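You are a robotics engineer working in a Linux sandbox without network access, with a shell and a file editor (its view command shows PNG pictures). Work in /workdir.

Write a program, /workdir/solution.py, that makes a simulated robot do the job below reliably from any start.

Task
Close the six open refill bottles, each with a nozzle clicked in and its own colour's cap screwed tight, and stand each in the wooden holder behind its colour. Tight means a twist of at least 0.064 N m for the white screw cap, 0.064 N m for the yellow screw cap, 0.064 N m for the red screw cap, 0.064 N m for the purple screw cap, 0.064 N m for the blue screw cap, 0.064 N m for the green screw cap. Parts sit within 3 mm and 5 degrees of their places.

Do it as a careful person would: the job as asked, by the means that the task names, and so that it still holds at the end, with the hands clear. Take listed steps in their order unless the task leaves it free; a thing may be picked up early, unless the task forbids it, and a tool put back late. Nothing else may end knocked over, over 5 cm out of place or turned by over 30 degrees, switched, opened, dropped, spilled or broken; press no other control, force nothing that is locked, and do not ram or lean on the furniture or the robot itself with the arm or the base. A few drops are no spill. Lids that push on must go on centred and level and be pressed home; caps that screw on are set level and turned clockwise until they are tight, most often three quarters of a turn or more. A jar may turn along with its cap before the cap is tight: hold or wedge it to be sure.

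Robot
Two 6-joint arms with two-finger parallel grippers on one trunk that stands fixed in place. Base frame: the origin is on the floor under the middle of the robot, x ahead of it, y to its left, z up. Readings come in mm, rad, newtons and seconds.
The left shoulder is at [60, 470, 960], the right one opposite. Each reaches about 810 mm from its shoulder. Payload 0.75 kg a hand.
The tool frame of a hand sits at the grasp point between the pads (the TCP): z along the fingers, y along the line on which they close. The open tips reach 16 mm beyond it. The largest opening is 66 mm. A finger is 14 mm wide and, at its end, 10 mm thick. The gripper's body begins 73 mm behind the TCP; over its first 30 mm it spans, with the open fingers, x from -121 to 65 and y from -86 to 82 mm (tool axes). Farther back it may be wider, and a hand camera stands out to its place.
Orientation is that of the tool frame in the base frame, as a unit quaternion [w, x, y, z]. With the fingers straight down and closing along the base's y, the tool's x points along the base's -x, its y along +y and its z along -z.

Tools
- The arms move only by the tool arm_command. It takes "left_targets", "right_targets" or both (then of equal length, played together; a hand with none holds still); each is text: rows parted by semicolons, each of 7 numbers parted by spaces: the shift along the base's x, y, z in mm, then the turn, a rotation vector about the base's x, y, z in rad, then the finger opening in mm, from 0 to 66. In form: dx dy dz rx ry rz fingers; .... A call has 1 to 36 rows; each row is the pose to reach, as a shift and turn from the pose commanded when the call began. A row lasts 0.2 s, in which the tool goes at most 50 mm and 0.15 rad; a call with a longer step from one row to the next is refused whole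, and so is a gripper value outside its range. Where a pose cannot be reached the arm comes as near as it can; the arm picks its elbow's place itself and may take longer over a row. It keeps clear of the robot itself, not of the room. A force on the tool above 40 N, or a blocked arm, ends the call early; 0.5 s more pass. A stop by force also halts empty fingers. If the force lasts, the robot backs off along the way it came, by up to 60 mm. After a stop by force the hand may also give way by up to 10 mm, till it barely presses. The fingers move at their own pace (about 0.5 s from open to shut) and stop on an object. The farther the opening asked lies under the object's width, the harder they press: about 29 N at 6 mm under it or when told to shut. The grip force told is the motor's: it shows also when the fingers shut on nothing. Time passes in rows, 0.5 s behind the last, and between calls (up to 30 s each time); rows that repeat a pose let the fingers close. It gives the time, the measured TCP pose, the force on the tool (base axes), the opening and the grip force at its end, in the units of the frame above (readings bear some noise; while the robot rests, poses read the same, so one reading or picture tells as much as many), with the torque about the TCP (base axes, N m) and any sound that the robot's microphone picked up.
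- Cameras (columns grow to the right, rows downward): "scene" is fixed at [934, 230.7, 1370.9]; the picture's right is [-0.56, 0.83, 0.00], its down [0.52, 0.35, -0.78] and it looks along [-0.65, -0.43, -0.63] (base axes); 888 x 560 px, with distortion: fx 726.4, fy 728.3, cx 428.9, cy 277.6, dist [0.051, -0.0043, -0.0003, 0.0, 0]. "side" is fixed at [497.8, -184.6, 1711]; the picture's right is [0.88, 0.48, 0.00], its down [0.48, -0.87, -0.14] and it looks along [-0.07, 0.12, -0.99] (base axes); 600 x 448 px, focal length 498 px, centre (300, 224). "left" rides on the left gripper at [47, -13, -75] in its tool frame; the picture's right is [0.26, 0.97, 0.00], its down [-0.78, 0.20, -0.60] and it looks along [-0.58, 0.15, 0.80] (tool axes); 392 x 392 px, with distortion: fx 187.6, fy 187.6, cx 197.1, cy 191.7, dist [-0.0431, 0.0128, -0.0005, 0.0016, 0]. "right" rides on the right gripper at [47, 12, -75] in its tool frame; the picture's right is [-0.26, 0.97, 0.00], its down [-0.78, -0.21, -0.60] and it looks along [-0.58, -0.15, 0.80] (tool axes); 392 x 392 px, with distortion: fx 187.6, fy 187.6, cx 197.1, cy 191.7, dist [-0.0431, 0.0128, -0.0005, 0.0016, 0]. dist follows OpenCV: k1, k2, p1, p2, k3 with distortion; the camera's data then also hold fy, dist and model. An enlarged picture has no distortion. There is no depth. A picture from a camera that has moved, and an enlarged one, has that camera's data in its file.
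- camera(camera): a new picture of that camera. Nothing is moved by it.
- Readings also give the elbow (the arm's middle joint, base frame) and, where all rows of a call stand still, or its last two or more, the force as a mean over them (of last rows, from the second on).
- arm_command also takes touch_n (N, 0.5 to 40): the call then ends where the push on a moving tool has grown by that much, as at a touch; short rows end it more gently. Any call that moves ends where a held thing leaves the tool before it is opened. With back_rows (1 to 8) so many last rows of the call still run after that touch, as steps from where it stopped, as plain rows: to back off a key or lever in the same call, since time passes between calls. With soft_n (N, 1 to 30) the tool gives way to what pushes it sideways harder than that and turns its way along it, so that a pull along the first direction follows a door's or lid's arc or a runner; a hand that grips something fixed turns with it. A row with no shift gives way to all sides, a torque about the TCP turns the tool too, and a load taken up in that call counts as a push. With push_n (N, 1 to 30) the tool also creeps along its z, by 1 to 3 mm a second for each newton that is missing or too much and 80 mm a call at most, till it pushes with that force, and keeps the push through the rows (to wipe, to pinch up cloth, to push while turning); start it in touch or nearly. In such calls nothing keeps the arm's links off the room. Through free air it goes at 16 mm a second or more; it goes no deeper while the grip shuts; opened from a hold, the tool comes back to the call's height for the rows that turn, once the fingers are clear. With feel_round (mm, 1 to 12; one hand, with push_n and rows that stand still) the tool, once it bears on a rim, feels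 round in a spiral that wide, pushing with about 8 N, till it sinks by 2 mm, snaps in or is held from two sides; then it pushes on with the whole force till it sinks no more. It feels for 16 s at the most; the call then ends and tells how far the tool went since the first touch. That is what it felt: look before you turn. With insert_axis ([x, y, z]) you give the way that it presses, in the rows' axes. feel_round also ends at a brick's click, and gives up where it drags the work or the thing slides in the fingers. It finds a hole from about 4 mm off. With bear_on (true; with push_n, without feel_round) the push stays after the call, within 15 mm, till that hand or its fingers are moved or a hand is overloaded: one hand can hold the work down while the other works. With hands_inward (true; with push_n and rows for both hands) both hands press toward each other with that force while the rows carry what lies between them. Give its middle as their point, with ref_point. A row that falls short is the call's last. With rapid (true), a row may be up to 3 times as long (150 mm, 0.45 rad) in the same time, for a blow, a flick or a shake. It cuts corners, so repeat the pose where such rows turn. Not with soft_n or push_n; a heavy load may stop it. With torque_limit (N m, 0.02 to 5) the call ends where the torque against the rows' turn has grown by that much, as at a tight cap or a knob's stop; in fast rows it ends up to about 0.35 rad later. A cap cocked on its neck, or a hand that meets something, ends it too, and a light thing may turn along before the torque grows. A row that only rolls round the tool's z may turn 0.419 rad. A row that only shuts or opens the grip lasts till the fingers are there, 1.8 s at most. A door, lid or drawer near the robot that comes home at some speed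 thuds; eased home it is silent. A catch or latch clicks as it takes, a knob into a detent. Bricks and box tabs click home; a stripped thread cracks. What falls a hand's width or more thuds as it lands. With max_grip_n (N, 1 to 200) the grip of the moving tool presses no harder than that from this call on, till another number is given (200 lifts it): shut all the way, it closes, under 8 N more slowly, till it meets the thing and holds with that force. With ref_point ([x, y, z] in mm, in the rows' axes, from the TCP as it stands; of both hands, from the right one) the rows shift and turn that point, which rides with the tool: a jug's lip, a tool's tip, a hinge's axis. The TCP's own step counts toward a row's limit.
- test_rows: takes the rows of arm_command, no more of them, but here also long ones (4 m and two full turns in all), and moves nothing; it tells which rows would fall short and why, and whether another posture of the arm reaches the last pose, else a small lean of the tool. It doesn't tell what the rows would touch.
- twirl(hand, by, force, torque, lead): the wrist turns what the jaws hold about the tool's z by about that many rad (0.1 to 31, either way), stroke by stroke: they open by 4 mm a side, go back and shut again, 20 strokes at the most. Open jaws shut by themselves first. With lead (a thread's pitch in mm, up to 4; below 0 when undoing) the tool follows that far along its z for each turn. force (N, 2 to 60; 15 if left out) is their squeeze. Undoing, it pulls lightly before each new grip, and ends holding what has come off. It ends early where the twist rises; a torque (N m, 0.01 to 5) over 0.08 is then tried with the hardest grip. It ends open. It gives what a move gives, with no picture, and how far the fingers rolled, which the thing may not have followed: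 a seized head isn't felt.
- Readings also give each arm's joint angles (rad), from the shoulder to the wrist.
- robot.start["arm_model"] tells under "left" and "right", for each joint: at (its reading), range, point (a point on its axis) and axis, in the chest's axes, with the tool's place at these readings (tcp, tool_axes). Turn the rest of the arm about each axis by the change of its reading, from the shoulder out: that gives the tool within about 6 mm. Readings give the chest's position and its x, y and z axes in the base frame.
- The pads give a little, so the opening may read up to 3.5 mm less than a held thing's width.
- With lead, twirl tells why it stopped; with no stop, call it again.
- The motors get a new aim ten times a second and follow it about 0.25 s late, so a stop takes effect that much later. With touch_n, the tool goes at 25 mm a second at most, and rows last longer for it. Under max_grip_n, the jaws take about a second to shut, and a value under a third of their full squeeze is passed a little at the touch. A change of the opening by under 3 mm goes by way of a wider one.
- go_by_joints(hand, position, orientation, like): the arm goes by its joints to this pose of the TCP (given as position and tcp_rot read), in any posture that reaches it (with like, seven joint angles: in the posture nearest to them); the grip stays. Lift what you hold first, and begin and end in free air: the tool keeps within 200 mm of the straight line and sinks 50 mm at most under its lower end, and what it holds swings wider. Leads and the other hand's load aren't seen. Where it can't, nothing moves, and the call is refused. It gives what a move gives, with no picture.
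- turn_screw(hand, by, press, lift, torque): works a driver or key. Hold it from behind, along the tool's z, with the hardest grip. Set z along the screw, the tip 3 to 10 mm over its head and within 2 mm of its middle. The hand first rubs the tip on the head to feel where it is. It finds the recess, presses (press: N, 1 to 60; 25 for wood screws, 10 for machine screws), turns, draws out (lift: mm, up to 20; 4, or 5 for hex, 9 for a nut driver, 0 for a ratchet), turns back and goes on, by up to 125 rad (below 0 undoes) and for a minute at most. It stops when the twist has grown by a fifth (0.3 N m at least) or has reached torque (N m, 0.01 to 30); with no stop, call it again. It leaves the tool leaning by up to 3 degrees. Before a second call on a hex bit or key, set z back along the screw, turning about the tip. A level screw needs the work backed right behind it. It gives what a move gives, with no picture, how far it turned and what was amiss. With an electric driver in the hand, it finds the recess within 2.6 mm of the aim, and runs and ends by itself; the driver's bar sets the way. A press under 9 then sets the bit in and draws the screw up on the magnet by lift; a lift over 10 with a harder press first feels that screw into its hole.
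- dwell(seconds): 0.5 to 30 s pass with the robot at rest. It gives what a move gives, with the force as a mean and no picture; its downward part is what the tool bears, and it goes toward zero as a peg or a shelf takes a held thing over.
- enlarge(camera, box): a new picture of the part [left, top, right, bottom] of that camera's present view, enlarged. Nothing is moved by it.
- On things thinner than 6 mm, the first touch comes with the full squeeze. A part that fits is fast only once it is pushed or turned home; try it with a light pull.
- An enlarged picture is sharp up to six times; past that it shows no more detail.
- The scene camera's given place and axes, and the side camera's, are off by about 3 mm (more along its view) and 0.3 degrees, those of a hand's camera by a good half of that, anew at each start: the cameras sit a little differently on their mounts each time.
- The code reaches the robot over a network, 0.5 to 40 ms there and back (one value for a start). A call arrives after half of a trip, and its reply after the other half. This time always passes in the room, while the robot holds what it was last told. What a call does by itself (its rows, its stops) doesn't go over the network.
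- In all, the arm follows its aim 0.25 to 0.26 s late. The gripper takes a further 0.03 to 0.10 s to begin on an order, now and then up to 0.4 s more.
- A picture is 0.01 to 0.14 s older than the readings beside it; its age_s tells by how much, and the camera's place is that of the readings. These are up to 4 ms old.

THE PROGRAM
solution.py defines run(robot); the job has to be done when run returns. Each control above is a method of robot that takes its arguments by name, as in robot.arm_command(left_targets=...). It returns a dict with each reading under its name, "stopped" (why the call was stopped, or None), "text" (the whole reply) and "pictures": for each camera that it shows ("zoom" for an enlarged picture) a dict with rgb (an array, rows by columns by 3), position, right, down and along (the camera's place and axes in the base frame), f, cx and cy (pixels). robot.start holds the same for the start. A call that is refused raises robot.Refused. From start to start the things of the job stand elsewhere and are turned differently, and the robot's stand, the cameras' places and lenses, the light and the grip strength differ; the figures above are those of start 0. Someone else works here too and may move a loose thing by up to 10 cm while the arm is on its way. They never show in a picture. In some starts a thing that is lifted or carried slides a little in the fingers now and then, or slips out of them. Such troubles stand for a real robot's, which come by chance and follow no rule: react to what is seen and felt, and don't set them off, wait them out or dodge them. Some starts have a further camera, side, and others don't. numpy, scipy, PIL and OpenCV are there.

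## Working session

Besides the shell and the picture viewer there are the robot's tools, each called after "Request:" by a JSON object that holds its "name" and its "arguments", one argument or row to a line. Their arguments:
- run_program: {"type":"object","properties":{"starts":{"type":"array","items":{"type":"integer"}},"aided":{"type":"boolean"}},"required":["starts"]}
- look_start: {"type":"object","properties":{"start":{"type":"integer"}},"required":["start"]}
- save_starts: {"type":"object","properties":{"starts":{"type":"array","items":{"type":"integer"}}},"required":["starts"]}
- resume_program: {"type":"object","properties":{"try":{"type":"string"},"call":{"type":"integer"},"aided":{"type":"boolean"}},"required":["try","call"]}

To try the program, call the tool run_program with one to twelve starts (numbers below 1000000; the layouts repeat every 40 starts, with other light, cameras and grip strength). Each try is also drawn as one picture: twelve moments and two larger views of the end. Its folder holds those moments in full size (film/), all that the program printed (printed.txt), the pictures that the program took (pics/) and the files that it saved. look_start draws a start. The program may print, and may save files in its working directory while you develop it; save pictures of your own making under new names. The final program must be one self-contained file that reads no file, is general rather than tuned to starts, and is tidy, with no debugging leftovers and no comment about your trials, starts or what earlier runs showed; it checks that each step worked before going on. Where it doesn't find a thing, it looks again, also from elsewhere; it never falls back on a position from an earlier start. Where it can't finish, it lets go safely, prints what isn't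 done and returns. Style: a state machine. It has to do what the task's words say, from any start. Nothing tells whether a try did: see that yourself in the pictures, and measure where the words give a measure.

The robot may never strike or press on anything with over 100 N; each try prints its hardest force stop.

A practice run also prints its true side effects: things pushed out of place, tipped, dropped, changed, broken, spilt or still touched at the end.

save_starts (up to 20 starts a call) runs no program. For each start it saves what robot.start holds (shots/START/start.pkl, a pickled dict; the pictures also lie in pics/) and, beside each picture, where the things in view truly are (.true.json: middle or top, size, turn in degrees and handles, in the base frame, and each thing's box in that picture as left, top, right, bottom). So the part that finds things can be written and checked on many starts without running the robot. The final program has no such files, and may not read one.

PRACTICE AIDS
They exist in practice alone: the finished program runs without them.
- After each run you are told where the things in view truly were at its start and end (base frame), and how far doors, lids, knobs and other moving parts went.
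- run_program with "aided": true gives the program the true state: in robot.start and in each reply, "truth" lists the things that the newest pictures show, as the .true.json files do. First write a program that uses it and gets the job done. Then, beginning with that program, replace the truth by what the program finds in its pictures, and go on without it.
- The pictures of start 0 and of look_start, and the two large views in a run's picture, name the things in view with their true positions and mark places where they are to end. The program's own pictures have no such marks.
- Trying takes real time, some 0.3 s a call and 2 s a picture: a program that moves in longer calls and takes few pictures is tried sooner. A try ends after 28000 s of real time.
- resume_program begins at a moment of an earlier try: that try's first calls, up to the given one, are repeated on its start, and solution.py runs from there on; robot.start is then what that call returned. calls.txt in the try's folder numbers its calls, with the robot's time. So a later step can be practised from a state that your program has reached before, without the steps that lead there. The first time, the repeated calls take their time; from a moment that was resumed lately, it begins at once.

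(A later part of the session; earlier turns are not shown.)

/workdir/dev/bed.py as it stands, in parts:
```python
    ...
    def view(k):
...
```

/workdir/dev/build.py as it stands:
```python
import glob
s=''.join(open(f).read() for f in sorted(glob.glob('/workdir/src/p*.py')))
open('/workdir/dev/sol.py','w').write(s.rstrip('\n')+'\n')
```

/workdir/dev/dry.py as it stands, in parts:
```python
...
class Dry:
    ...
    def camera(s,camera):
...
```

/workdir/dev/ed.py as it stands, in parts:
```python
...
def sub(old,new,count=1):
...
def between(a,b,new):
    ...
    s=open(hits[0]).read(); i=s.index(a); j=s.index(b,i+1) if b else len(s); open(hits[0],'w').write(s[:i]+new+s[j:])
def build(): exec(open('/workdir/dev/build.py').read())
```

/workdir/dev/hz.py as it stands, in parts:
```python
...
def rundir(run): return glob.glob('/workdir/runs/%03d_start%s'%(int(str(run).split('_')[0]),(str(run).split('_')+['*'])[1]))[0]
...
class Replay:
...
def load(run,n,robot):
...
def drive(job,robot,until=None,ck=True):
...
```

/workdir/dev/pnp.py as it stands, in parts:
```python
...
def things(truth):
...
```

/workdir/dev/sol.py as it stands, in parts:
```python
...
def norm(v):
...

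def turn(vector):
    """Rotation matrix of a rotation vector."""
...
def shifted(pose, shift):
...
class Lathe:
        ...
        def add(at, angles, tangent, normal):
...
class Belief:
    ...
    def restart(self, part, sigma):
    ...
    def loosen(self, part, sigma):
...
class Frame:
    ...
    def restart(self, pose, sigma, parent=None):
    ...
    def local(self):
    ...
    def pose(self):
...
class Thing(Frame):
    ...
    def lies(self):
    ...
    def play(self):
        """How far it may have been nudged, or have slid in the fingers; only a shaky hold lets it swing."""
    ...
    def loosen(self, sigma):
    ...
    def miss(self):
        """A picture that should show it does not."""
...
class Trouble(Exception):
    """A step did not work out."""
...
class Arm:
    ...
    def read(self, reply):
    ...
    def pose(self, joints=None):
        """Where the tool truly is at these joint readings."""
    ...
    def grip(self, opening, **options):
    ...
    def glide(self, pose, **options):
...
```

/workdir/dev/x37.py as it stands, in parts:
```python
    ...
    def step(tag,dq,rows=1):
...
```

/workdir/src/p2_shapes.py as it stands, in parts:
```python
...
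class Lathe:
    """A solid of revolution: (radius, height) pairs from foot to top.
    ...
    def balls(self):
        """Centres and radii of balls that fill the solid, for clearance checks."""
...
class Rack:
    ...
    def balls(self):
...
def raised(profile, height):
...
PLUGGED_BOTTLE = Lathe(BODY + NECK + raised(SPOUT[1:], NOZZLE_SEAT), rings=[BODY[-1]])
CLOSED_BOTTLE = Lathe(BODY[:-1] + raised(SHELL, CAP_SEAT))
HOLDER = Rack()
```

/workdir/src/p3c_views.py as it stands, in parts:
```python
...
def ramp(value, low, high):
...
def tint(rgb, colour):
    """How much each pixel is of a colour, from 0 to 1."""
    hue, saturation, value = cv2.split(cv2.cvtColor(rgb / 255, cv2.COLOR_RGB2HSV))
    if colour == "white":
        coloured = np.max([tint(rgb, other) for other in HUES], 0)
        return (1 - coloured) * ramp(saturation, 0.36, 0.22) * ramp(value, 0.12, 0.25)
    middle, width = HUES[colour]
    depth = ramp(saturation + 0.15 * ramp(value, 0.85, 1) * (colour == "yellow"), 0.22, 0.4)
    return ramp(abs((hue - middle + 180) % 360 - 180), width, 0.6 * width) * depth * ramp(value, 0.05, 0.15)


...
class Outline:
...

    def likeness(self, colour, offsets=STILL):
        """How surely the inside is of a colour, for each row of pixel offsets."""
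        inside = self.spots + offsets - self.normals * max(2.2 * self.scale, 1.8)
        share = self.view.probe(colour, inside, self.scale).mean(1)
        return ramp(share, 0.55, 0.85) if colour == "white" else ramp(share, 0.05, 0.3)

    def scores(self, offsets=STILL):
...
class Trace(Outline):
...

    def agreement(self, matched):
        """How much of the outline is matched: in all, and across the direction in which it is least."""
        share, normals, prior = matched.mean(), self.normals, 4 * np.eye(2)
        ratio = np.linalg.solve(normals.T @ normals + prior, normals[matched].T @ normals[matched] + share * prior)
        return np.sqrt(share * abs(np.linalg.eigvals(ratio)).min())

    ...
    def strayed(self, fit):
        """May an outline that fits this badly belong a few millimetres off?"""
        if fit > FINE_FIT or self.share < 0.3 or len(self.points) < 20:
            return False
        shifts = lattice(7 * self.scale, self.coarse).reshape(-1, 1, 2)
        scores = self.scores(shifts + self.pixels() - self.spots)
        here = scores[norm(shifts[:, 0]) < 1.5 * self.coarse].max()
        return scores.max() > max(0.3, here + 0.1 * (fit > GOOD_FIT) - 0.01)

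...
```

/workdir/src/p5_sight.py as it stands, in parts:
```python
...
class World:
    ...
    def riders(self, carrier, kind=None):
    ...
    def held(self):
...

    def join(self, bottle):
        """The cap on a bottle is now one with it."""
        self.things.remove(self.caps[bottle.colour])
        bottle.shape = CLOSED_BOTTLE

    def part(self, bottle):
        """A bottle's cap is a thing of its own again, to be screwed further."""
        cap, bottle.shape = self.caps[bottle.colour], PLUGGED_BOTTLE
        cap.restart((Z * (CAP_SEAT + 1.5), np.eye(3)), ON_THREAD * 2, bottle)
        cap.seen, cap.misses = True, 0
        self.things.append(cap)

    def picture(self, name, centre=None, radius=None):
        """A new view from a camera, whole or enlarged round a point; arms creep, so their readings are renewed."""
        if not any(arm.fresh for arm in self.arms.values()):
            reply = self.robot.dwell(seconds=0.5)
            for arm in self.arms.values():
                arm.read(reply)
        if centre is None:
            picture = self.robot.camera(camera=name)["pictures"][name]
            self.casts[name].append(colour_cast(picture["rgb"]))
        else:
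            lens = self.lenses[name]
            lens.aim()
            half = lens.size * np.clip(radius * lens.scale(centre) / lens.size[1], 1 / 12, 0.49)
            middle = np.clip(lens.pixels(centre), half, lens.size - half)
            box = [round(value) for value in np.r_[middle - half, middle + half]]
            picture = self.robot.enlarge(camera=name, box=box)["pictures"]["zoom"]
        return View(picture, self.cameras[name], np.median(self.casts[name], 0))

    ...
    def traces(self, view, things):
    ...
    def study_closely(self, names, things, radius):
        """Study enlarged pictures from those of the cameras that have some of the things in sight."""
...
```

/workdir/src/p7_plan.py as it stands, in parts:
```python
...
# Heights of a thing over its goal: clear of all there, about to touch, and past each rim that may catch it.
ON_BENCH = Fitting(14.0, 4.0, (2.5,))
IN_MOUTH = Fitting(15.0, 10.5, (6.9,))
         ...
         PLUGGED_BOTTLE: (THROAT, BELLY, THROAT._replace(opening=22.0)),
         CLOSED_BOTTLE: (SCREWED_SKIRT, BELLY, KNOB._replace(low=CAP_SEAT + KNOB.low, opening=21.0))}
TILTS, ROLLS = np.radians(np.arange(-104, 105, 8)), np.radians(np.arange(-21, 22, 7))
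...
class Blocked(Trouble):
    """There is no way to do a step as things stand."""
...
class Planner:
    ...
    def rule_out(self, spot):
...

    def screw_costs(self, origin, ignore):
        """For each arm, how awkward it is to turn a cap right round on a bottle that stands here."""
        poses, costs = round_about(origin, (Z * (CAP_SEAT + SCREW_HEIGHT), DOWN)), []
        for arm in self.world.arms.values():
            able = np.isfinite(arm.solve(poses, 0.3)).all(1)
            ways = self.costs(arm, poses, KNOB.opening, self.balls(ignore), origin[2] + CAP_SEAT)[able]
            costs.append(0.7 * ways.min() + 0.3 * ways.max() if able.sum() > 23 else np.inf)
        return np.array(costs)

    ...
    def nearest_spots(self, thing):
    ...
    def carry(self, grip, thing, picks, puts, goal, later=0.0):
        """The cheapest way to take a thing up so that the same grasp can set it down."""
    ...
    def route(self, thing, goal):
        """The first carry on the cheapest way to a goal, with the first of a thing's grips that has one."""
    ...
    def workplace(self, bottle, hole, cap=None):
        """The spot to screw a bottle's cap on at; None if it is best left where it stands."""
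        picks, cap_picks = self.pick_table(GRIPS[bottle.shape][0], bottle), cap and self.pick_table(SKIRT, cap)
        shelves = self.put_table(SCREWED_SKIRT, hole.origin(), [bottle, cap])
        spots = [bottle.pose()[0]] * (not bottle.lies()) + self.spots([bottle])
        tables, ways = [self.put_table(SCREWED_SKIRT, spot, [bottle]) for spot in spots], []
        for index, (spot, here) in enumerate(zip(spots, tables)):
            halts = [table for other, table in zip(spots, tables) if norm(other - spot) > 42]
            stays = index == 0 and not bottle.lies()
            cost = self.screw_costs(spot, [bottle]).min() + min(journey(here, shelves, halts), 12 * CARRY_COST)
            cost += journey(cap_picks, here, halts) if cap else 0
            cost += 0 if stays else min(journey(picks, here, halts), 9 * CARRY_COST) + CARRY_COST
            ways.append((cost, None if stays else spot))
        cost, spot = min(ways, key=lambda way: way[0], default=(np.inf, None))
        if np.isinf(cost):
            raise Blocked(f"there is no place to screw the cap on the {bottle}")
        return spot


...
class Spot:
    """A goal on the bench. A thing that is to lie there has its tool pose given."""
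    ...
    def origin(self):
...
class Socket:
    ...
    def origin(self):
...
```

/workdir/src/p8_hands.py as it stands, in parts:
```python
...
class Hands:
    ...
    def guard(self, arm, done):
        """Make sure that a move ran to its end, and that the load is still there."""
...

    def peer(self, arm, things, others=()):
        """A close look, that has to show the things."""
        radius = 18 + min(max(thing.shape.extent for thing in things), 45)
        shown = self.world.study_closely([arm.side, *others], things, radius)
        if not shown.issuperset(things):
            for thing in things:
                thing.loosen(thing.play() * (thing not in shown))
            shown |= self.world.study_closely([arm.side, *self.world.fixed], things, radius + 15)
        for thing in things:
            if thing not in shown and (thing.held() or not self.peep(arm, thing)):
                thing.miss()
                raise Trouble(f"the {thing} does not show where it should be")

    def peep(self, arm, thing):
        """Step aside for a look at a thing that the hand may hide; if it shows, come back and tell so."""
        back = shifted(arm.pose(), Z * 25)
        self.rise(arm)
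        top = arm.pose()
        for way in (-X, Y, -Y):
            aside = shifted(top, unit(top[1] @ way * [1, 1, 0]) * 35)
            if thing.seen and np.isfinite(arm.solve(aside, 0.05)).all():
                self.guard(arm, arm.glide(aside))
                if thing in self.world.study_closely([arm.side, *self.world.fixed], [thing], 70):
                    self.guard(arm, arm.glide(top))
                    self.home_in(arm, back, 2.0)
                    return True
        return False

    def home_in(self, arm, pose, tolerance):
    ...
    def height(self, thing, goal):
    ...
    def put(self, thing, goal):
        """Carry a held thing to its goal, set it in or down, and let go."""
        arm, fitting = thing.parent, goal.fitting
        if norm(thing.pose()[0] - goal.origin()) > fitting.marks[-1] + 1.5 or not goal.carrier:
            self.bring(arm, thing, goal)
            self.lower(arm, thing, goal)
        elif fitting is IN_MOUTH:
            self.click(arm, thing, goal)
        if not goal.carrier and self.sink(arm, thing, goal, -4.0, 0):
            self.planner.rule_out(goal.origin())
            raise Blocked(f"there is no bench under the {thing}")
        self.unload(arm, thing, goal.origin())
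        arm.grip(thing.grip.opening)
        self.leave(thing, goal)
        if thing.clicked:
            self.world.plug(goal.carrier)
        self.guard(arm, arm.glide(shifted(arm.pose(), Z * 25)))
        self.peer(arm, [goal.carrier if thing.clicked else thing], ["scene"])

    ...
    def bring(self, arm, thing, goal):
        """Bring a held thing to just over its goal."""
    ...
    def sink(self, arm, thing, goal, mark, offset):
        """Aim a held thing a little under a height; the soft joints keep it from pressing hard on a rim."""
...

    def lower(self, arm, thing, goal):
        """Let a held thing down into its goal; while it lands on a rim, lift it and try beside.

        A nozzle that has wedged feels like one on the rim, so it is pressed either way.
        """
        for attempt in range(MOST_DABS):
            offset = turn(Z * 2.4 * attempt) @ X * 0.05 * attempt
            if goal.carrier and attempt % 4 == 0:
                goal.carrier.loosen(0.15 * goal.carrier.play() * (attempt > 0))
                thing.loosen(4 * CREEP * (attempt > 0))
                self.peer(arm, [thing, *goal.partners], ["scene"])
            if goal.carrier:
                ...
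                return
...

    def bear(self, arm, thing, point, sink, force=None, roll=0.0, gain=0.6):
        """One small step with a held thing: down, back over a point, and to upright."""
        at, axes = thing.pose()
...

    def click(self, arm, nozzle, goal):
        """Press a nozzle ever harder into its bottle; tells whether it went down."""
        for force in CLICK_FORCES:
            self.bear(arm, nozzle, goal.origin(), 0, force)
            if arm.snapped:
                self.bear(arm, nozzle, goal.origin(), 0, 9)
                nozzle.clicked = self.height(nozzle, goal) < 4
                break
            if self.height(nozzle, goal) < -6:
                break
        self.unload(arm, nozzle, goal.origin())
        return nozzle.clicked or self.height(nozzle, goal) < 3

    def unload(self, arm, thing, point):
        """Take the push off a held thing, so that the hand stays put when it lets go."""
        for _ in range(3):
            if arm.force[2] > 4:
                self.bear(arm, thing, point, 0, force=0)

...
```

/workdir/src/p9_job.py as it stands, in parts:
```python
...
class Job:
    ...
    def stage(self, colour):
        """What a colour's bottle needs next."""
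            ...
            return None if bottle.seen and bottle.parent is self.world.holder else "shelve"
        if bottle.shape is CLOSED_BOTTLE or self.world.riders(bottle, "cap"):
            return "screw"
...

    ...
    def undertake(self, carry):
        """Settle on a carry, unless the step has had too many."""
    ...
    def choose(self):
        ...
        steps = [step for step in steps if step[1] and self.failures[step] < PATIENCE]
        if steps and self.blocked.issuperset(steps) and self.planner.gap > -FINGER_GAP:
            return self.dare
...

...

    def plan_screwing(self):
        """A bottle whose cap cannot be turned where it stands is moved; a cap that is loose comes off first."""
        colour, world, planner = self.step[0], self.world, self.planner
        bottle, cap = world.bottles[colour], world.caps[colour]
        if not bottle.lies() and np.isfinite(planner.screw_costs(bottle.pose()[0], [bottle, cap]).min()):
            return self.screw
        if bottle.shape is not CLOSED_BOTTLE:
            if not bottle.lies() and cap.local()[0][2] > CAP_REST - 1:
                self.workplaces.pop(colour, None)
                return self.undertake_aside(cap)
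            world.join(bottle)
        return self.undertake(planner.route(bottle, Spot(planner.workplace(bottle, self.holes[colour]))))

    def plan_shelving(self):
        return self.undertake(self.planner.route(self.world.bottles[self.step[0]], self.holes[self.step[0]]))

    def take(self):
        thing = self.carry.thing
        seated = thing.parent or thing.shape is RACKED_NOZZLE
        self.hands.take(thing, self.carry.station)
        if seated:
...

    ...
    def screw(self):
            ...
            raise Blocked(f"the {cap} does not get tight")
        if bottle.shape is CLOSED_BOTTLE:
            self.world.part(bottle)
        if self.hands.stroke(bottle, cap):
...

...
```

```bash
cd /workdir; cat > /tmp/e1.py <<'EOF'
import sys; sys.path.insert(0,'/workdir/dev')
from ed import *
# A
sub('''        thing = self.carry.thing
        seated = thing.parent or thing.shape is RACKED_NOZZLE
''','''        thing = self.carry.thing
        seated = thing.shape is RACKED_NOZZLE or thing.parent not in (None, self.carry.goal.carrier)
''')
# B
sub('''CLOSED_BOTTLE = Lathe(''','''CAPPED_BOTTLE = Lathe(BODY + [[NECK[0][0], CAP_REST]] + raised(SHELL, CAP_REST))
CLOSED_BOTTLE = Lathe(''')
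sub('''         CLOSED_BOTTLE: (SCREWED_SKIRT''','''         CAPPED_BOTTLE: (BELLY,),
         CLOSED_BOTTLE: (SCREWED_SKIRT''')
between('''    def join(self, bottle):''','''    def picture(self''','''    def join(self, bottle):
        """The cap on a bottle is now one with it, be it screwed down or only set on."""
        cap = self.caps[bottle.colour]
        self.things.remove(cap)
        bottle.shape = CAPPED_BOTTLE if cap.local()[0][2] > (CAP_REST + CAP_SEAT) / 2 else CLOSED_BOTTLE

    def joined(self, bottle):
        return self.caps[bottle.colour] not in self.things

    def part(self, bottle):
        """A bottle's cap is a thing of its own again, to be screwed further."""
        cap, bottle.shape = self.caps[bottle.colour], PLUGGED_BOTTLE
        cap.restart((Z * cap.local()[0][2], np.eye(3)), ON_THREAD * 2, bottle)
        cap.seen, cap.misses = True, 0
        self.things.append(cap)

''')
sub('''        if bottle.shape is CLOSED_BOTTLE or self.world.riders(bottle, "cap"):''','''        if self.world.joined(bottle) or self.world.riders(bottle, "cap"):''')
sub('''        if bottle.shape is CLOSED_BOTTLE:
            self.world.part(bottle)''','''        if self.world.joined(bottle):
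            self.world.part(bottle)''')
between('''    def plan_screwing(self):''','''    def plan_shelving''','''    def plan_screwing(self):
        """A bottle whose cap cannot be turned where it stands is moved, cap and all."""
        colour, world, planner = self.step[0], self.world, self.planner
        bottle, cap = world.bottles[colour], world.caps[colour]
        if not bottle.lies() and np.isfinite(planner.screw_costs(bottle.pose()[0], [bottle, cap]).min()):
            return self.screw
        if not world.joined(bottle):
            world.join(bottle)
        return self.undertake(planner.route(bottle, Spot(planner.workplace(bottle, self.holes[colour]))))

''')
sub('''    def screw_costs(self, origin, ignore):
        """For each arm, how awkward it is to turn a cap right round on a bottle that stands here."""''',
'''    def screw_costs(self, origin, ignore, spare=0.0):
        """For each arm, how awkward it is to turn a cap right round on a bottle here, with headroom to spare."""''')
sub('''self.balls(ignore), origin[2] + CAP_SEAT)[able]''','''self.balls(ignore), HEADROOM - 38 - spare)[able]''')
sub('''cost = self.screw_costs(spot, [bottle]).min()''','''cost = self.screw_costs(spot, [bottle], 28).min()''')
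# C
between('''    def peer(self, arm, things, others=()):''','''    def peep(self''','''    def peer(self, arm, things, others=()):
        """A close look that has to show the things, but for one that the fingers hold firmly."""
        radius = 18 + min(max(thing.shape.extent for thing in things), 45)
        needed = [thing for thing in things if thing.shaky or not thing.held()]
        shown = self.world.study_closely([arm.side, *others], things, radius)
        if not shown.issuperset(needed):
            for thing in needed:
                thing.loosen(thing.play() * (thing not in shown))
            shown |= self.world.study_closely([arm.side, *self.world.fixed], things, radius + 15)
        for thing in needed:
            if thing not in shown and (thing.held() or not self.peep(arm, thing)):
                thing.miss()
                raise Trouble(f"the {thing} does not show where it should be")

''')
sub('''        if fit > FINE_FIT or self.share < 0.3 or len(self.points) < 20:''','''        afar = self.thing.held() and self.thing.parent is not self.view.camera.parent
        if fit > FINE_FIT or self.share < 0.3 + 0.2 * afar or len(self.points) < 20:''')
# D, E
sub('''ON_BENCH = Fitting(14.0, 4.0, (2.5,))''','''ON_BENCH = Fitting(14.0, 4.0, (2.5, -4.0))''')
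between('''        if norm(thing.pose()[0] - goal.origin()) > fitting.marks[-1] + 1.5 or not goal.carrier:''','''        self.unload(arm, thing, goal.origin())
        arm.grip(thing.grip.opening)''','''        if not goal.carrier:
            self.bring(arm, thing, goal)
            self.land(arm, thing, goal)
        elif norm(thing.pose()[0] - goal.origin()) > fitting.marks[-1] + 1.5:
            self.bring(arm, thing, goal)
            self.lower(arm, thing, goal)
        elif fitting is IN_MOUTH:
            self.click(arm, thing, goal)
''')
between('''    def lower(self, arm, thing, goal):''','''    def bear(self''','''    def land(self, arm, thing, goal):
        """Let a held thing down on the bench, which has to bear it at about the right height."""
        for mark in goal.fitting.marks:
            if self.height(thing, goal) < 7:
                self.sink(arm, thing, goal, mark, 0)
        if not goal.fitting.marks[-1] < self.height(thing, goal) < 7:
            self.planner.rule_out(goal.origin())
            raise Blocked(f"there is no bare bench under the {thing}")

    def lower(self, arm, thing, goal):
        """Let a held thing down into its goal; while it lands on a rim, lift it and try beside.

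        A nozzle that has wedged feels like one on the rim, so it is pressed either way. It is in once it snaps,
        or once it has gone down time after time.
        """
        for attempt in range(MOST_DABS):
            offset = turn(Z * 2.4 * attempt) @ X * 0.05 * attempt
            if attempt % 4 == 0:
                goal.carrier.loosen(0.15 * goal.carrier.play() * (attempt > 0))
                thing.loosen(4 * CREEP * (attempt > 0))
                self.peer(arm, [thing, *goal.partners], ["scene"])
            self.home_in(arm, shifted(self.aim(thing, goal, goal.fitting.close), offset), 0.9)
            entered = all(self.sink(arm, thing, goal, mark, offset) for mark in goal.fitting.marks)
            if goal.fitting is IN_MOUTH:
                self.click(arm, thing, goal)
                entered = thing.clicked or attempt >= 4 and self.height(thing, goal) < 3
            if entered:
                return
            self.guard(arm, arm.glide(self.aim(thing, goal, goal.fitting.close), pace=6.0, pressed=True))
        raise Trouble(f"the {thing} does not go in")

''')
between('''    def click(self, arm, nozzle, goal):''','''    def unload(self''','''    def click(self, arm, nozzle, goal):
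        """Press a nozzle ever harder into its bottle till it snaps; one that is in the mouth gets a second try."""
        for _ in range(2):
            for force in CLICK_FORCES:
                self.bear(arm, nozzle, goal.origin(), 0, force)
                if arm.snapped:
                    self.bear(arm, nozzle, goal.origin(), 0, 9)
                    nozzle.clicked = self.height(nozzle, goal) < 7
                    break
                if self.height(nozzle, goal) < -6:
                    goal.carrier.loosen(goal.carrier.play())
                    raise Trouble(f"the nozzle went past the mouth of the {goal.carrier}")
            self.unload(arm, nozzle, goal.origin())
            if nozzle.clicked or self.height(nozzle, goal) > 6:
                break

''')
# F
sub('''    if colour == "white":
        coloured =''','''    if colour == "glare":
        return ramp(rgb[..., 1], 235, 250)
    if colour == "white":
        coloured =''')
sub('''    def agreement(self, matched):''','''    def likeness(self, colour, offsets=STILL):
        """A yellow thing that is known to be there may be burnt out to white."""
        plain = super().likeness(colour, offsets)
        return np.maximum(plain, super().likeness("glare", offsets)) if colour == "yellow" else plain

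    def agreement(self, matched):''')
# G
sub('''self.planner.gap > -FINGER_GAP:''','''self.planner.gap > -3 * FINGER_GAP:''')
build()
EOF
python3 /tmp/e1.py; grep -n "shaky" src/*.py; grep -n "CLOSED_BOTTLE" src/*.py; cat src/p6_find.py
```

```text
src/p3_belief.py:94:        self.placed = self.seen = self.shaky = self.clicked = False
src/p3_belief.py:117:        """How far it may have been nudged, or have slid in the fingers; only a shaky hold lets it swing."""
src/p3_belief.py:118:        if self.held() and self.shaky:
src/p3c_views.py:198:        tool, (point, axes), shaky = self.thing.parent.pose(), self.thing.local(), self.thing.shaky
src/p3c_views.py:199:        ways = np.array([np.cross(Y, axes[:, 2]) * shaky, axes[:, 2]])
src/p3c_views.py:201:        for angle, run in itertools.product(np.arange(-4, 5) * 3.5 / self.shape.extent if shaky else (0,),
src/p8_hands.py:119:        needed = [thing for thing in things if thing.shaky or not thing.held()]
src/p8_hands.py:180:        thing.shape, thing.shaky, thing.grip = thing.whole(), thing.lies(), grip
src/p2_shapes.py:149:CLOSED_BOTTLE = Lathe(BODY[:-1] + raised(SHELL, CAP_SEAT))
src/p5_sight.py:50:        bottle.shape = CAPPED_BOTTLE if cap.local()[0][2] > (CAP_REST + CAP_SEAT) / 2 else CLOSED_BOTTLE
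src/p6_find.py:156:    guises = {thing: [thing.whole()] + [CLOSED_BOTTLE] * len(world.riders(thing, "cap")) for thing in missing}
src/p7_plan.py:28:         CLOSED_BOTTLE: (SCREWED_SKIRT, BELLY, KNOB._replace(low=CAP_SEAT + KNOB.low, opening=21.0))}
# ---------------------------------------------------------------------------
# Finding things whose place is not known.
# ---------------------------------------------------------------------------

BENCH = np.dstack(np.meshgrid(np.arange(200, 800, 2.0), np.arange(-520, 520, 2.0), indexing="ij"))


def bench_points(height):
    return np.dstack([BENCH, np.full(BENCH.shape[:2], float(height))])


def beyond(points):
    """How far each place of the bench lies outside the hull of some points."""
    rim = ConvexHull(points, qhull_options="QJ").equations
    return (BENCH @ rim[:, :2].T + rim[:, 2]).max(2)


def peaks(scores, spacing, least, most):
    """Indices of the highest local maxima of a map."""
    scores = scores.astype(np.float32)
    found = np.argwhere((scores >= cv2.dilate(scores, np.ones((spacing, spacing)))) & (scores > least))
    return sorted(map(tuple, found), key=lambda index: -scores[index])[:most]


def aliases(pose):
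    """A pose of the holder, and those that part of its row of holes could be taken for."""
    row, pitch = X * HOLDER.holes[0, 0], HOLDER.holes[1] - HOLDER.holes[0]
    return [compose(pose, (row + pitch * holes - half @ row, half))
            for half in (np.eye(3), turn(Z * np.pi)) for holes in (0, -1, 1, -2, 2)]


def holder_votes(world, view):
    """How much a view speaks for each of the holder's aliases."""
    screens = world.screens(view, world.holder.middle(), HOLDER.extent + 90, world.holder)
    outlines = [Outline(view, HOLDER, None, pose, screens, 4.0) for pose in aliases(world.holder.pose())]
    return np.array([(outline.slide(3)[0] - 0.3) * len(outline.points) if len(outline.points) > 8 else 0
                     for outline in outlines])


def find_holder(world, view):
    """Score and pose of the likeliest row of six round holes."""
    points = bench_points(TABLE + HOLDER.top)
    pixels = view.pixels(points)
    inside = view.contains(pixels)
    if not inside.any():
        return 0, None
    scale = view.scale(points[inside].mean(0))
    field = view.probe("grain", pixels, scale)
    along_x, along_y = np.gradient(pixels, axis=(0, 1))
    radius, rings = HOLDER.hole_radius / 2, 0
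    for angle in np.linspace(0, 2 * np.pi, 24, endpoint=False):
        u, v = unit(along_y * np.cos(angle) - along_x * np.sin(angle)).transpose(2, 0, 1)
        match = (field[..., 0] * (v * v - u * u) - field[..., 1] * 2 * u * v) * inside
        rings = rings + moved(match, radius * np.cos(angle), radius * np.sin(angle)) / 24
    rings, found = cv2.dilate(rings, np.ones((2, 2))), []
    for yaw in np.arange(-np.pi / 2, np.pi / 2, 0.025):
        row = sum(moved(rings, -run * np.sin(yaw) / 2, run * np.cos(yaw) / 2) for run in HOLDER.holes[:, 1])
        found.append((row.max(), yaw, points.reshape(-1, 3)[row.argmax()] - Z * HOLDER.top))
    _, yaw, middle = max(found, key=lambda entry: entry[0])
    poses = [pose for angle in yaw + np.linspace(-0.03, 0.03, 5)
             for pose in aliases((middle - turn(Z * angle) @ X * HOLDER.holes[0, 0], turn(Z * angle)))]
    screens = world.screens(view, middle, HOLDER.extent + 90, world.holder)
    outlines = [Outline(view, HOLDER, None, pose, screens, 4.0) for pose in poses]
    return max([outline.slide(5) for outline in outlines if outline.share > 0.5],
               key=lambda entry: entry[0], default=(0, None))


def moved(image, rows, columns):
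    """The image as seen from this far down and to the right."""
    shift = np.array([[1, 0, -columns], [0, 1, -rows]], float)
    return cv2.warpAffine(image.astype(np.float32), shift, image.shape[::-1])


def taken(world, view, but=None):
    """A mask of the pixels that belong to the robot or to things already seen."""
    mask = np.zeros(view.size[::-1], np.float32)
    for thing in world.things:
        if thing.seen and thing is not but and (thing.middle() - view.eye) @ view.axes[:, 2] > 30:
            centres, radii = thing.shape.balls()
            for pixel, radius in zip(view.pixels(place(thing.pose(), centres)), radii * view.scale(thing.middle())):
                cv2.circle(mask, (round(pixel[0]), round(pixel[1])), round(radius), 1, -1)
    for block, at, _ in world.robot_screens(view):
        points = place(at, block.points)
        if ((points - view.eye) @ view.axes[:, 2]).mean() > 0:
            cv2.fillConvexPoly(mask, cv2.convexHull(view.pixels(points).clip(-9000, 9000).astype(np.int32)), 1)
    return mask


def standing(shape):
    """The shape and pose, over the origin, that a thing has on the bench or in the tray."""
    return [(RACKED_NOZZLE, (Z * NOZZLE_FOOT, np.eye(3))) if shape is NOZZLE else (shape, (Z * TABLE, np.eye(3)))]


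def fallen(shape):
    return [(shape, shape.lying(heading)) for heading in np.linspace(0, 2 * np.pi, 20, endpoint=False)]


def stances(world, shape, astray):
    """Groups of stances, each with where it can occur. A part gone astray may lie, also on the tray or holder."""
    if not astray:
        return [(standing(shape), True)]
    local = place(invert(world.holder.pose()), bench_points(TABLE))
    over = (abs(local) < HOLDER.half + 6)[..., :2].all(2)
    in_hole = norm((local[:, :, None] - HOLDER.holes)[..., :2]).min(2) < 6
    on_tray = len(world.tray) > 0 and beyond(world.tray[:, :2]) < 2

    def lifted(options, height):
        return [(shape, shifted(pose, Z * height)) for _, pose in options]

    upright = [(shape, (Z * TABLE, np.eye(3)))]
    return [(standing(shape), ~over), (fallen(shape), True),
            (lifted(fallen(shape), TRAY_TOP), on_tray), (lifted(fallen(shape), HOLDER.top), over),
            (lifted(upright, HOLDER.top), over & ~in_hole), (lifted(upright, HOLDER.floor), in_hole)]


def candidates(view, options, colours, allowed, mask, screens):
    """Scores, poses and shapes of the places where one of the stances suits the edges."""
    shape, pose = options[0]
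    points = bench_points(place(pose, shape.middle)[2])
    pixels = view.pixels(points)
    allowed = allowed & view.contains(pixels) & (sample(mask, pixels) < 0.5)
    if not allowed.any():
        return []
    scale, free = view.scale(points[allowed].mean(0)), 1 - sample(mask, pixels)
    allowed &= cv2.GaussianBlur(norm(view.probe("grain", pixels, scale)) * free, (0, 0), shape.radius / 2) > 0.1
    allowed &= cv2.blur(sum(view.probe(colour, pixels, scale) for colour in colours) * free, (21, 21)) > 0.02
    scores = np.zeros((len(options), *allowed.shape))
    for row, column in np.unique(np.argwhere(allowed) // 30, axis=0) * 30:
        cells = np.argwhere(allowed[row:row + 30, column:column + 30]) + (row, column)
        spots = BENCH[tuple(cells.T)]
        for layer, (shape, pose) in zip(scores, options):
            outline = Outline(view, shape, None, shifted(pose, np.r_[spots.mean(0), 0]))
            if outline.share > 0.5:
                layer[tuple(cells.T)] = outline.level_scores(spots - spots.mean(0))
    found = []
    for index in peaks(scores.max(0), 5, 0.25, 30):
        shape, pose = options[scores[(slice(None), *index)].argmax()]
        outlines = [Outline(view, shape, None, compose((np.r_[BENCH[index], 0], turn(Z * spin)), pose), screens)
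                    for spin in ((-0.1, 0, 0.1) if len(options) > 1 else (0,))]
        if all(outline.share > 0.5 for outline in outlines):
            found.append((*max((outline.slide(3) for outline in outlines), key=lambda entry: entry[0]), shape))
    return found


def overlaps(shape, pose, other):
    centres, radii = shape.balls()
    other_centres, other_radii = other.shape.balls()
    distances = norm(place(pose, centres)[:, None] - place(other.pose(), other_centres))
    return (distances - radii[:, None] - other_radii).min() < -2


def find_parts(world, view, missing, allowed, astray):
    """Look for the bottles, caps and nozzles that are missing; returns those found."""
    ground, offers, found = world.holder if astray else None, [], []
    mask, screens = taken(world, view, ground), [(HOLDER, world.holder.pose(), -0.25)] * astray
    guises = {thing: [thing.whole()] + [CLOSED_BOTTLE] * len(world.riders(thing, "cap")) for thing in missing}
    for shape in dict.fromkeys(sum(guises.values(), [])):
        colours = {thing.colour for thing in missing if shape in guises[thing]}
        for options, where in stances(world, shape, astray):
            offers += [(*offer, shape) for offer in candidates(view, options, colours, allowed & where, mask, screens)]
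    for _, pose, shape, whole in sorted(offers, key=lambda offer: -offer[0] * offer[2].extent ** 0.3):
        if any(other.seen and other is not ground and overlaps(shape, pose, other) for other in world.things):
            continue
        outline = Outline(view, shape, None, pose, world.screens(view, place(pose, shape.middle), shape.extent))
        inner = outline.spots - outline.normals * 2 * outline.scale
        if outline.share < 0.5 or sample(mask, inner[None]).mean() > 0.5:
            continue
        colour = max(COLOURS, key=outline.likeness)
        alike = [thing for thing in missing if whole in guises[thing] and thing.colour == colour and not thing.seen]
        if alike and outline.scores() * outline.likeness(colour) > (0.55 if colour == "white" else 0.45):
            thing = min(alike, key=lambda other: norm(other.pose()[0] - pose[0]))
            thing.shape = shape if whole is NOZZLE else thing.shape
            upright = spread([6, 6, 2.5 if whole is NOZZLE else 0.1], 0)
            thing.turn_up(pose, upright if pose[1][2, 2] > 0.9 else spread([6, 6, 1], [0.04, 0.04, 0.15]))
            found.append(thing)
            mask = taken(world, view, ground)
    return found


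def find_stance(world, view, thing, eye):
    """Seen from one place, a thing may be nearer or lean that way; a second view decides. Tells whether it fits."""
    (point, axes), middle, shape = thing.pose(), thing.middle(), thing.whole()
    ray, screens = unit(eye - middle), world.screens(view, middle, shape.extent + 30, thing)

    def rated(shape, pose, reach):
        outline = Outline(view, shape, thing.colour, pose, screens)
        return outline.slide(reach) if outline.share > 0.35 else (0, pose)

    plain, found = rated(thing.shape, (point, axes), 4)[0], []
    if plain > 0.55 and not thing.lies():
        return True
    for angle, height in itertools.product(np.arange(-12, 13) * 0.14, range(0, 32, 4)):
        turned = turn(unit(np.cross(ray, axes[:, 2])) * angle) @ axes
        pose = middle - turned @ shape.middle, turned
        found.append(rated(shape, shifted(pose, ray * (TABLE + height - shape.lowest(pose)) / ray[2]), 3))
    score, pose = max(found, key=lambda entry: entry[0])
    if score > max(plain + 0.1, 0.5):
        thing.shape = shape
        thing.turn_up(pose, spread(3, 0.08))
    return score > 0.5 or plain > 0.4


def bareness(world, view):
    """Where a view shows the bench at all, and where it shows it bare."""
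    points = bench_points(TABLE)
    pixels = view.pixels(points)
    ahead = (points - view.eye) @ view.axes[:, 2] > 0.5 * norm(points - view.eye)
    shown = ahead & view.contains(pixels) & (sample(cv2.dilate(taken(world, view), np.ones((7, 7))), pixels) < 0.5)
    if not shown.any():
        return shown, shown
    rgb = view.probe("rgb", pixels, view.scale(points[shown].mean(0)))
    top = rgb.max(2)
    grey = (top - rgb.min(2) < 0.22 * top + 6) & (top < 225)
    rough = norm(rgb - cv2.GaussianBlur(rgb, (0, 0), 2.5)) > 8 + 0.12 * top
    return shown, shown & grey & ~rough


def label_samples(world, view):
    """For each of the holder's labels, the sum of red, green and blue in a view, and the count."""
    pose, sums = world.holder.pose(), np.zeros((6, 4))
    patch = corners((-3, 0, 3), np.linspace(-11, 11, 7), (0,))
    for index, centre in enumerate(HOLDER.labels):
        points = place(pose, centre + patch)
        shown = view.contains(view.pixels(points))
        for screen, at, margin in world.screens(view, points.mean(0), 16, world.holder):
            shown &= ~screen.hides(place(invert(at), points), place(invert(at), view.eye), margin + 1)
        if shown.sum() > 8:
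            rgb = view.probe("rgb", view.pixels(points[shown])[None], view.scale(points[0]))[0]
            sums[index] = np.r_[np.median(rgb, 0), 1]
    return sums


def label_order(sums):
    """Which hole belongs to each colour: the match that best explains how the labels differ."""
    pure = np.array([np.cos(np.radians(hue - np.array([0, 120, 240]))) for hue, _ in HUES.values()] + [0 * Z])
    holes, colours = linear_sum_assignment(-(sums[:, :3] / np.maximum(sums[:, 3:], 1)) @ pure.T)
    return {COLOURS[colour]: hole for hole, colour in zip(holes, colours)}
```

```bash
cd /workdir; cat src/p1_geometry.py; grep -h -B3 "snap" runs/043_start14*/trace.txt | grep -A1 -v "bear\|--" | head -30
```

```text
import collections
import contextlib
import itertools

import cv2
import numpy as np
from scipy.optimize import linear_sum_assignment
from scipy.spatial import ConvexHull
from scipy.spatial.transform import Rotation

# ---------------------------------------------------------------------------
# Geometry. Lengths are in mm, angles in rad; a pose is (position, axes).
# ---------------------------------------------------------------------------

X, Y, Z = np.eye(3)
DOWN = np.diag([-1.0, 1.0, -1.0])
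TABLE = 750.0


def unit(v):
    return v / np.maximum(np.linalg.norm(v, axis=-1, keepdims=True), 1e-12)


def norm(v):
    return np.linalg.norm(v, axis=-1)


def turn(vector):
    """Rotation matrix of a rotation vector."""
    return cv2.Rodrigues(np.array(vector, float))[0]


def turn_of(axes):
    """Rotation vector of a rotation matrix."""
    return Rotation.from_matrix(axes).as_rotvec()


def swing(start, end):
    """The least rotation that takes one direction to another."""
    normal = np.cross(start, end)
    if norm(normal) < 1e-9:
        normal = np.cross(start, [0.6, 0.8, 0.1]) * 1e-9
    return turn(unit(normal) * np.arctan2(norm(normal), start @ end))


def compose(outer, inner):
    return outer[0] + (outer[1] @ inner[0][..., None])[..., 0], outer[1] @ inner[1]


def invert(pose):
    return -pose[1].T @ pose[0], pose[1].T


def place(pose, points):
    return points @ pose[1].T + pose[0]


def gap(pose, origin):
    """Shift and turn that lead from origin to pose."""
    return np.r_[pose[0] - origin[0], turn_of(pose[1] @ origin[1].T)]


def shifted(pose, shift):
    return pose[0] + shift, pose[1]


def corners(xs, ys, zs):
    return np.array(list(itertools.product(xs, ys, zs)), float)


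class Block:
    """A convex body, given by its corners."""

    def __init__(self, points):
        self.points = np.array(points, float)
        self.middle = self.points.mean(0)
        self.extent = norm(self.points - self.middle).max()
        self.planes = np.unique(ConvexHull(self.points).equations.round(5), axis=0)

    def distance(self, points):
        return (points @ self.planes[:, :3].T + self.planes[:, 3]).max(-1)

    def hides(self, points, eye, margin):
        """Which of the points does the body, grown by margin, hide from the eye?"""
        near = self.planes[:, :3] @ eye + self.planes[:, 3] - margin
        rate = (points - eye) @ self.planes[:, :3].T
        cross = -near / np.where(abs(rate) < 1e-9, 1e-9, rate)
        enter = np.where(rate < 0, cross, 0).max(-1)
        return enter < np.where(rate < 0, 1, cross).min(-1).clip(max=1)


# ---------------------------------------------------------------------------
# The robot's build. Joint angles of the left arm are mirrored to the right's.
# ---------------------------------------------------------------------------

SIDES = ("left", "right")
SHOULDER = {"left": np.array([60.0, 470.0, 960.0]), "right": np.array([60.0, -470.0, 960.0])}
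JOINT_SIGN = {"left": np.array([-1, 1, 1, -1, 1, -1]), "right": np.ones(6)}
JOINT_AXES = (Z, Y, Y, Z, Y, Z)
LINKS = np.array([[0, 0, 0], [59.55, 0, 300], [0, 0, 300], [0, 0, 0], [0, 0, 0], [0, 0, 199.7]])
JOINT_LOW = np.array([-3.05, -1.81, 0.28, -2.2, 0.12, -3.05])
JOINT_HIGH = np.array([3.05, 1.3, 3.1, 2.2, 2.2, 3.05])
MASSES = ((1, 0.8, (20, 0, 210)), (2, 0.8, (0, 0, 120)), (3, 0.41, (0, 0, -50)),
          (4, 0.115, (0, 0, 45)), (5, 0.6, (-12, 0, 95)))
OPEN = 66.0

BLADE = Block([[8.5, 0, 15], [-1.7, 0, 15], [8.5, 2, 15], [-1.7, 2, 15],
               [19, 5.5, -39], [19, 24, -39], [-21, 5.5, -39], [-21, 24, -39]])
KNUCKLE = Block([[19, 5.5, -38], [19, 25, -38], [-21, 5.5, -38], [-21, 25, -38],
                 [26, 6.5, -48], [26, 28, -48], [-28, 6.5, -54], [-28, 28, -54],
                 [26, 7, -58], [26, 28, -58], [-19, 8, -73], [-19, 28, -73],
                 [19, 8, -68], [19, 28, -68]])
PALM = (Block(corners((-30, 30), (-86, 86), (-103, -73))),
        Block(corners((-121, -30), (-35, 35), (-150, -80))),
        Block(corners((-35, 35), (-45, 45), (-230, -103))))
LENS = Block(corners((30, 66), (-31, 31), (-103, -70)))
UPPER_ARM = Block(corners((-35, 75), (-45, 45), (-40, 330)))
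FOREARM = Block(corners((-30, 30), (-45, 45), (-30, 330)))
BASE = Block(corners((-300, 182), (-620, 620), (765, 835)))


def chain(side, joints):
    """Poses of the six links, and of the tool."""
    poses, point, axes = [], SHOULDER[side], np.eye(3)
    for angle, axis, link in zip(joints, JOINT_AXES, LINKS):
        axes = axes @ turn(axis * angle)
        poses.append((point, axes))
        point = point + axes @ link
    return poses + [(point, axes)]


def forward(side, joints):
    return chain(side, joints)[-1]


def jacobian(side, joints):
    """Shift and turn of the tool for each joint's turn."""
    *links, (tool, _) = chain(side, joints)
    axes = np.array([link[1] @ axis for link, axis in zip(links, JOINT_AXES)])
    return np.c_[np.cross(axes, tool - np.array([link[0] for link in links])), axes].T


def inverse(side, pose):
    """Joint angles for one or many tool poses, with the elbow up; NaN out of reach."""
    wrist = pose[0] - pose[1] @ LINKS[5] - SHOULDER[side]
    upper, fore = norm(LINKS[1]), norm(LINKS[2])
    kink = np.arctan2(LINKS[1, 0], LINKS[1, 2])
    cosine = (norm(wrist) ** 2 - upper ** 2 - fore ** 2) / (2 * upper * fore)
    bend = np.arccos(np.where(abs(cosine) > 1, np.nan, cosine))
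    lean = (np.arctan2(norm(wrist[..., :2]), wrist[..., 2]) - kink
            - np.arctan2(fore * np.sin(bend), upper + fore * cosine))
    out, pitch = unit(wrist * [1, 1, 0]), (lean + bend + kink)[..., None]
    rest = np.stack([out * np.cos(pitch) - Z * np.sin(pitch), np.cross(Z, out),
                     out * np.sin(pitch) + Z * np.cos(pitch)], -2) @ pose[1]
    return np.stack([np.arctan2(out[..., 1], out[..., 0]), lean, bend + kink,
                     np.arctan2(rest[..., 1, 2], rest[..., 0, 2]), np.arccos(np.clip(rest[..., 2, 2], -1, 1)),
                     np.arctan2(rest[..., 2, 1], -rest[..., 2, 0])], -1)


def gravity_torque(side, joints):
    links = chain(side, joints)
    torque = np.zeros(6)
    for index, mass, centre in MASSES:
        point = place(links[index], np.array(centre, float))
        for joint in range(1, index + 1):
            origin, axes = links[joint]
            axis, lever = axes @ JOINT_AXES[joint], point - origin
            torque[joint] += 9.81e-3 * mass * (lever[0] * axis[1] - lever[1] * axis[0])
    return torque


def finger_parts(opening):
    """The fingers' bodies, each with its (mirrored) pose in the tool frame."""
    return [(block, (Y * sign * opening / 2, np.diag([1.0, sign, 1.0])))
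            for sign in (-1, 1) for block in (BLADE, KNUCKLE)]


def hand_parts(opening):
    return finger_parts(opening) + [(block, (np.zeros(3), np.eye(3))) for block in PALM]


   ! 77 None ['heard: snap']
--
--
   ! 117 None ['heard: snap']
--
--
   ! 152 None ['heard: snap']
--
--
   ! 191 None ['heard: snap']
--
--
   ! 231 None ['heard: snap']
--
--
   ! 275 None ['heard: snap']
--
--
   ! 61 None ['heard: snap']
--
--
   ! 99 None ['heard: snap']
--
--
   ! 268 None ['heard: snap']
--
--
   ! 309 None ['heard: snap']
--
--
```

```bash
cd /workdir; cat runs/04[0-3]_start*/trace.txt | grep -A1 "heard: snap" | grep -v "heard\|^--" | awk '{print $1, ($1=="bear"?$4:"")}' | sort | uniq -c; cat runs/04[0-3]_start*/trace.txt | grep "heard" | awk '{$1="";$2="";print}' | sort | uniq -c; python3 --version; nproc; ls runs | tail -14; cat dev/st.py
```

```text
      3 bear 11
     76 bear 14
     49 bear 17
      4 bear 20
      1 settle 
    133   None ['heard: snap']
Python 3.13.15
2
041_start135
042_start135
043_start143
043_start146
043_start147
043_start149
043_start150
043_start151
043_start153
043_start154
043_start155
043_start157
043_start158
043_start159
import sys,glob,re
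for d in sorted(glob.glob('/workdir/runs/%s_*'%sys.argv[1])):
    L=open(d+'/trace.txt').read().split('\n'); out=[]; cur={}; sq=None
    for l in L:
        if l.startswith('==') and ' screw ' in l: col=l.split("'")[1]
        if l.startswith('   grip') and ' 0 w' in l: sq=l.split()[-1]
        m=re.match(r'  stroke (\w+) h ([\d.]+) rel yaw (\S+) mz \[(.*)\]',l)
        if m: cur.setdefault(col,[]).append((m[1],float(m[2]),m[3],[round(float(x)*100) for x in m[4].split()]))
    print(d[-12:],'squeeze',sq)
    for c,v in cur.items():
        ys=[float(x[2]) for x in v if x[2]!='None']
        print('  ',c[:3],[x[1] for x in v],[int((a-b)%360) for a,b in zip(ys,ys[1:])],' | '.join(' '.join(map(str,x[3])) for x in v[2:]),v[-1][0])
```

```bash
cd /workdir; for f in runs/04[0-3]_start*/trace.txt; do grep -A1 "heard: snap" $f | grep -q settle && echo $f && grep -n -B14 -A12 "heard: snap" $f | grep -B15 -A11 -P "^\d+-   settle" | grep -B14 -A12 "heard" | cut -c1-190 > /tmp/o.txt; done; n=$(grep -n -A1 "heard: snap" runs/043_start147/trace.txt | grep settle); echo $n; grep -l . runs/04[0-3]_start*/trace.txt | while read f; do awk -v f=$f '/heard: snap/{h=NR} h==NR-1 && h>0 && /settle/{print f, NR}' $f; done
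```

```text
runs/043_start147/trace.txt
178- settle 228 [ 0.15 -0.48 29.97] [-0.26 0.11 0.15] fz -1.1
runs/043_start147/trace.txt 178
```

```bash
cd /workdir; sed -n 135,200p runs/043_start147/trace.txt | cut -c1-170
```

```text
    pic 184 right f457 H62~ gB91~ bB0~ pB66 yC31 gC44~ N65~
    pic 184 right f457 H62~ gB91~ bB0~ pB67 yC31 gC60~ N17
    pic 186 right f470 N95 N61~ N86 N91~ N77
    pic 188 right f473 N46~ N80 N81~ N87~ N78~
    pic 188 right f473 N10 N80 N81~ N87~ N78~
    pic 190 right f395 rB82~ yC82~ pC83 N16~ N90 N86 N91~
    pic 190 right f395 rB82~ yC82~ pC83 N27 N90 N86 N91~
    pic 192 right f531 H68~ N69~
    pic 194 right f473 N47~ N70 N0 N42
    pic 194 right f473 N47 N70 N0 N40
    pic 196 right f549 H77~ gB91~ wC77~ N28~
    pic 196 right f549 H77~ gB73~ wC80~ N14~
    pic 198 right f532 gB88 pB66 N59~
    pic 198 right f532 gB88 pB66 N40
    pic 200 right f484 
    pic 202 right f442 N65~
    pic 202 right f442 N29
    pic 202 right f442 bB17 N65~
    pic 202 right f442 bB15 N29
    pic 204 right f967 bB12 N44~
    pic 204 right f967 bB11 N53
    pic 206 right f596 H94~ rC95~
    pic 208 right f474 N60~
    pic 210 right f587 N59~
    pic 212 right f504 N60~
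    pic 212 right f504 N42
    pic 214 right f474 N63~
    pic 214 right f474 N54
    pic 216 right f657 
    pic 216 right f657 bB55~
    pic 218 right f1095 bB23
    pic 218 right f1095 bB24
  world H:[2.1 1.3 0.2]t0/0w6 rB:[2.6 1.7 0.1]t0/0w8 yB:[1.8 1.1 -0.0]t0/0w6 gB:[2.6 0.9 0.1]t0/0w8 bB:[-347.5 -275.2 146.7]t7/89w1 pB:[1.5 1.0 -0.0]t0/0w7 wB:[2.5 1.0 0.
  arm left [  2.58  -2.45   6.63 -37.54  37.69  23.78] [ 8.41  1.53 -0.12] mount [ 0.96 -0.27 -0.15]
  arm right [-20.9   10.27   5.93  81.08  16.44  -8.04] [ 1.17 -4.49 -0.57] mount [ 3.33 -1.26  0.5 ]
== 224 deliver ('blue', 'nozzle') t=425 real=1185 cpu=208
  put nozzle to blue bottle [706. 210. 765.]
    pic 225 right f416 H65~ rB93 wB72 N44~ N78 N82 N86~
    pic 225 right f416 H65~ rB93 wB72 N17 N78 N82 N86~
PRINT Trouble: the nozzle cannot be set down there the way it is held.
== 225 recover ('blue', 'nozzle') t=425 real=1188 cpu=210
== 225 put_aside ('blue', 'nozzle') t=425 real=1188 cpu=210
   ! 227 None ['heard: snap']
   settle 228 [ 0.15 -0.48 29.97] [-0.26  0.11  0.15] fz -1.1
   sink 229 55.96739686015542 False [ 3.71  4.06 59.57] f [-0.6  0.4 15.6]
   bear 230 F 0 off [ 3.78  4.03 59.75] lean 1.3 f [0.5 1.5 7.3] mz 0.04 w 10.7 q5 -0.84
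   bear 231 F 0 off [ 2.62  3.   59.98] lean 1.1 f [1.6 0.7 3.4] mz -0.01 w 10.7 q5 -0.85
   grip 232 30.0 w 29.5 0.1
== 233 search ('blue', 'nozzle') t=437 real=1208 cpu=210
    pic 235 scene f2284 
    pic 237 right f467 H74~ rB87 yC89 pC78 N0 N74
    pic 239 right f467 H80~ rB77 gB85 pB0~ wB83 bC91~ pC75 wC70~ N84 N0 N71 N73 N72 N62
    pic 241 right f454 gB75~ yC83 gC86 pC73 N93 N0 N92 N92 N94~
    pic 243 scene f2343 
    pic 245 scene f2320 
    pic 247 scene f2105 bC60~ wC66
    pic 249 scene f2085 bC61~ wC64
    pic 251 scene f2355 
    pic 253 scene f2572 
    pic 255 scene f2546 
    pic 257 scene f2119 
    pic 259 scene f2583 
    pic 261 scene f1880 bC71~ wC66
    pic 263 scene f1857 bC66~ wC66
    pic 265 scene f2371 
    pic 267 scene f1889 
```

```bash
cd /workdir/dev; cat > /tmp/t1.py <<'EOF'
import sys; sys.path.insert(0,'/workdir/dev')
from hz import *
run='043_143'
L=[l.split() for l in open(rundir(run)+'/trace.txt') if l.startswith('==')]
seen=set()
for l in L:
    key=(l[2],l[4] if len(l)>4 else '')
    if key in seen or l[2] in('survey','find_holder'): continue
    seen.add(key); c=int(l[1])
    R=Replay(run,c+60); job=load(run,c,R); job.state=getattr(job,job.state.__name__)
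    t=time.time(); drive(job,R,ck=False); print(key,c,'->',R.n,round(time.time()-t,1))
# the fall-back of plan_screwing
c=[int(l[1]) for l in L if l[2]=='plan_screwing'][0]
R=Replay(run,c); job=load(run,c,R); job.choose(); print(job.step)
b=job.world.bottles[job.step[0]]; job.world.join(b); print(b.shape is CAPPED_BOTTLE, job.stage(b.colour))
spot=job.planner.nearest_spots(b)[3]
r=job.planner.route(b,Spot(spot)); print(r.cost,r.station.grip, job.planner.workplace(b,job.holes[b.colour]))
print(len(job.world.traces(job.world.lenses['scene'],[b])))
job.world.part(b); print(job.world.caps[b.colour].local()[0])
EOF
python3 /tmp/t1.py
```

```text
('plan_nozzle', "'nozzle')") 41 -> 102 19.5
('take', "'nozzle')") 41 -> 102 18.1
DIVERGED at 110 arm_command logged dwell
('deliver', "'nozzle')") 53 -> 110 20.8
('plan_cap', "'cap')") 281 -> 343 14.7
('take', "'cap')") 281 -> 343 16.3
('deliver', "'cap')") 294 -> 355 8.1
('plan_screwing', "'screw')") 321 -> 382 7.6
('screw', "'screw')") 321 -> 382 7.7
('plan_shelving', "'shelve')") 401 -> 462 31.1
('take', "'shelve')") 401 -> 462 28.8
('deliver', "'shelve')") 409 -> 471 29.2
('inspect', "'shelve')") 1222 -> 1230 1.5
('finish', "'shelve')") 1229 -> 1230 0.1
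('yellow', 'screw')
True screw
2.587267006159795 Grip(low=27.0, depth=8.0, opening=44.0, width=26.5, slant=2.0) None
1
[ 0.    0.   61.19]
```

```bash
cd /workdir; cat > /tmp/e2.py <<'EOF'
import sys; sys.path.insert(0,'/workdir/dev')
from ed import *
sub('''        return self.undertake(planner.route(bottle, Spot(planner.workplace(bottle, self.holes[colour]))))
''','''        spot = planner.workplace(bottle, self.holes[colour])
        return self.screw if spot is None else self.undertake(planner.route(bottle, Spot(spot)))
''')
build()
EOF
python3 /tmp/e2.py; cp dev/sol.py /tmp/sol_044.py; python3 -c "import ast;ast.parse(open('/workdir/dev/sol.py').read())"; awk 'length>120' dev/sol.py; df -h /workdir | tail -1
```

```text
/dev/vda        252G  8.0G   74G  10% /
```

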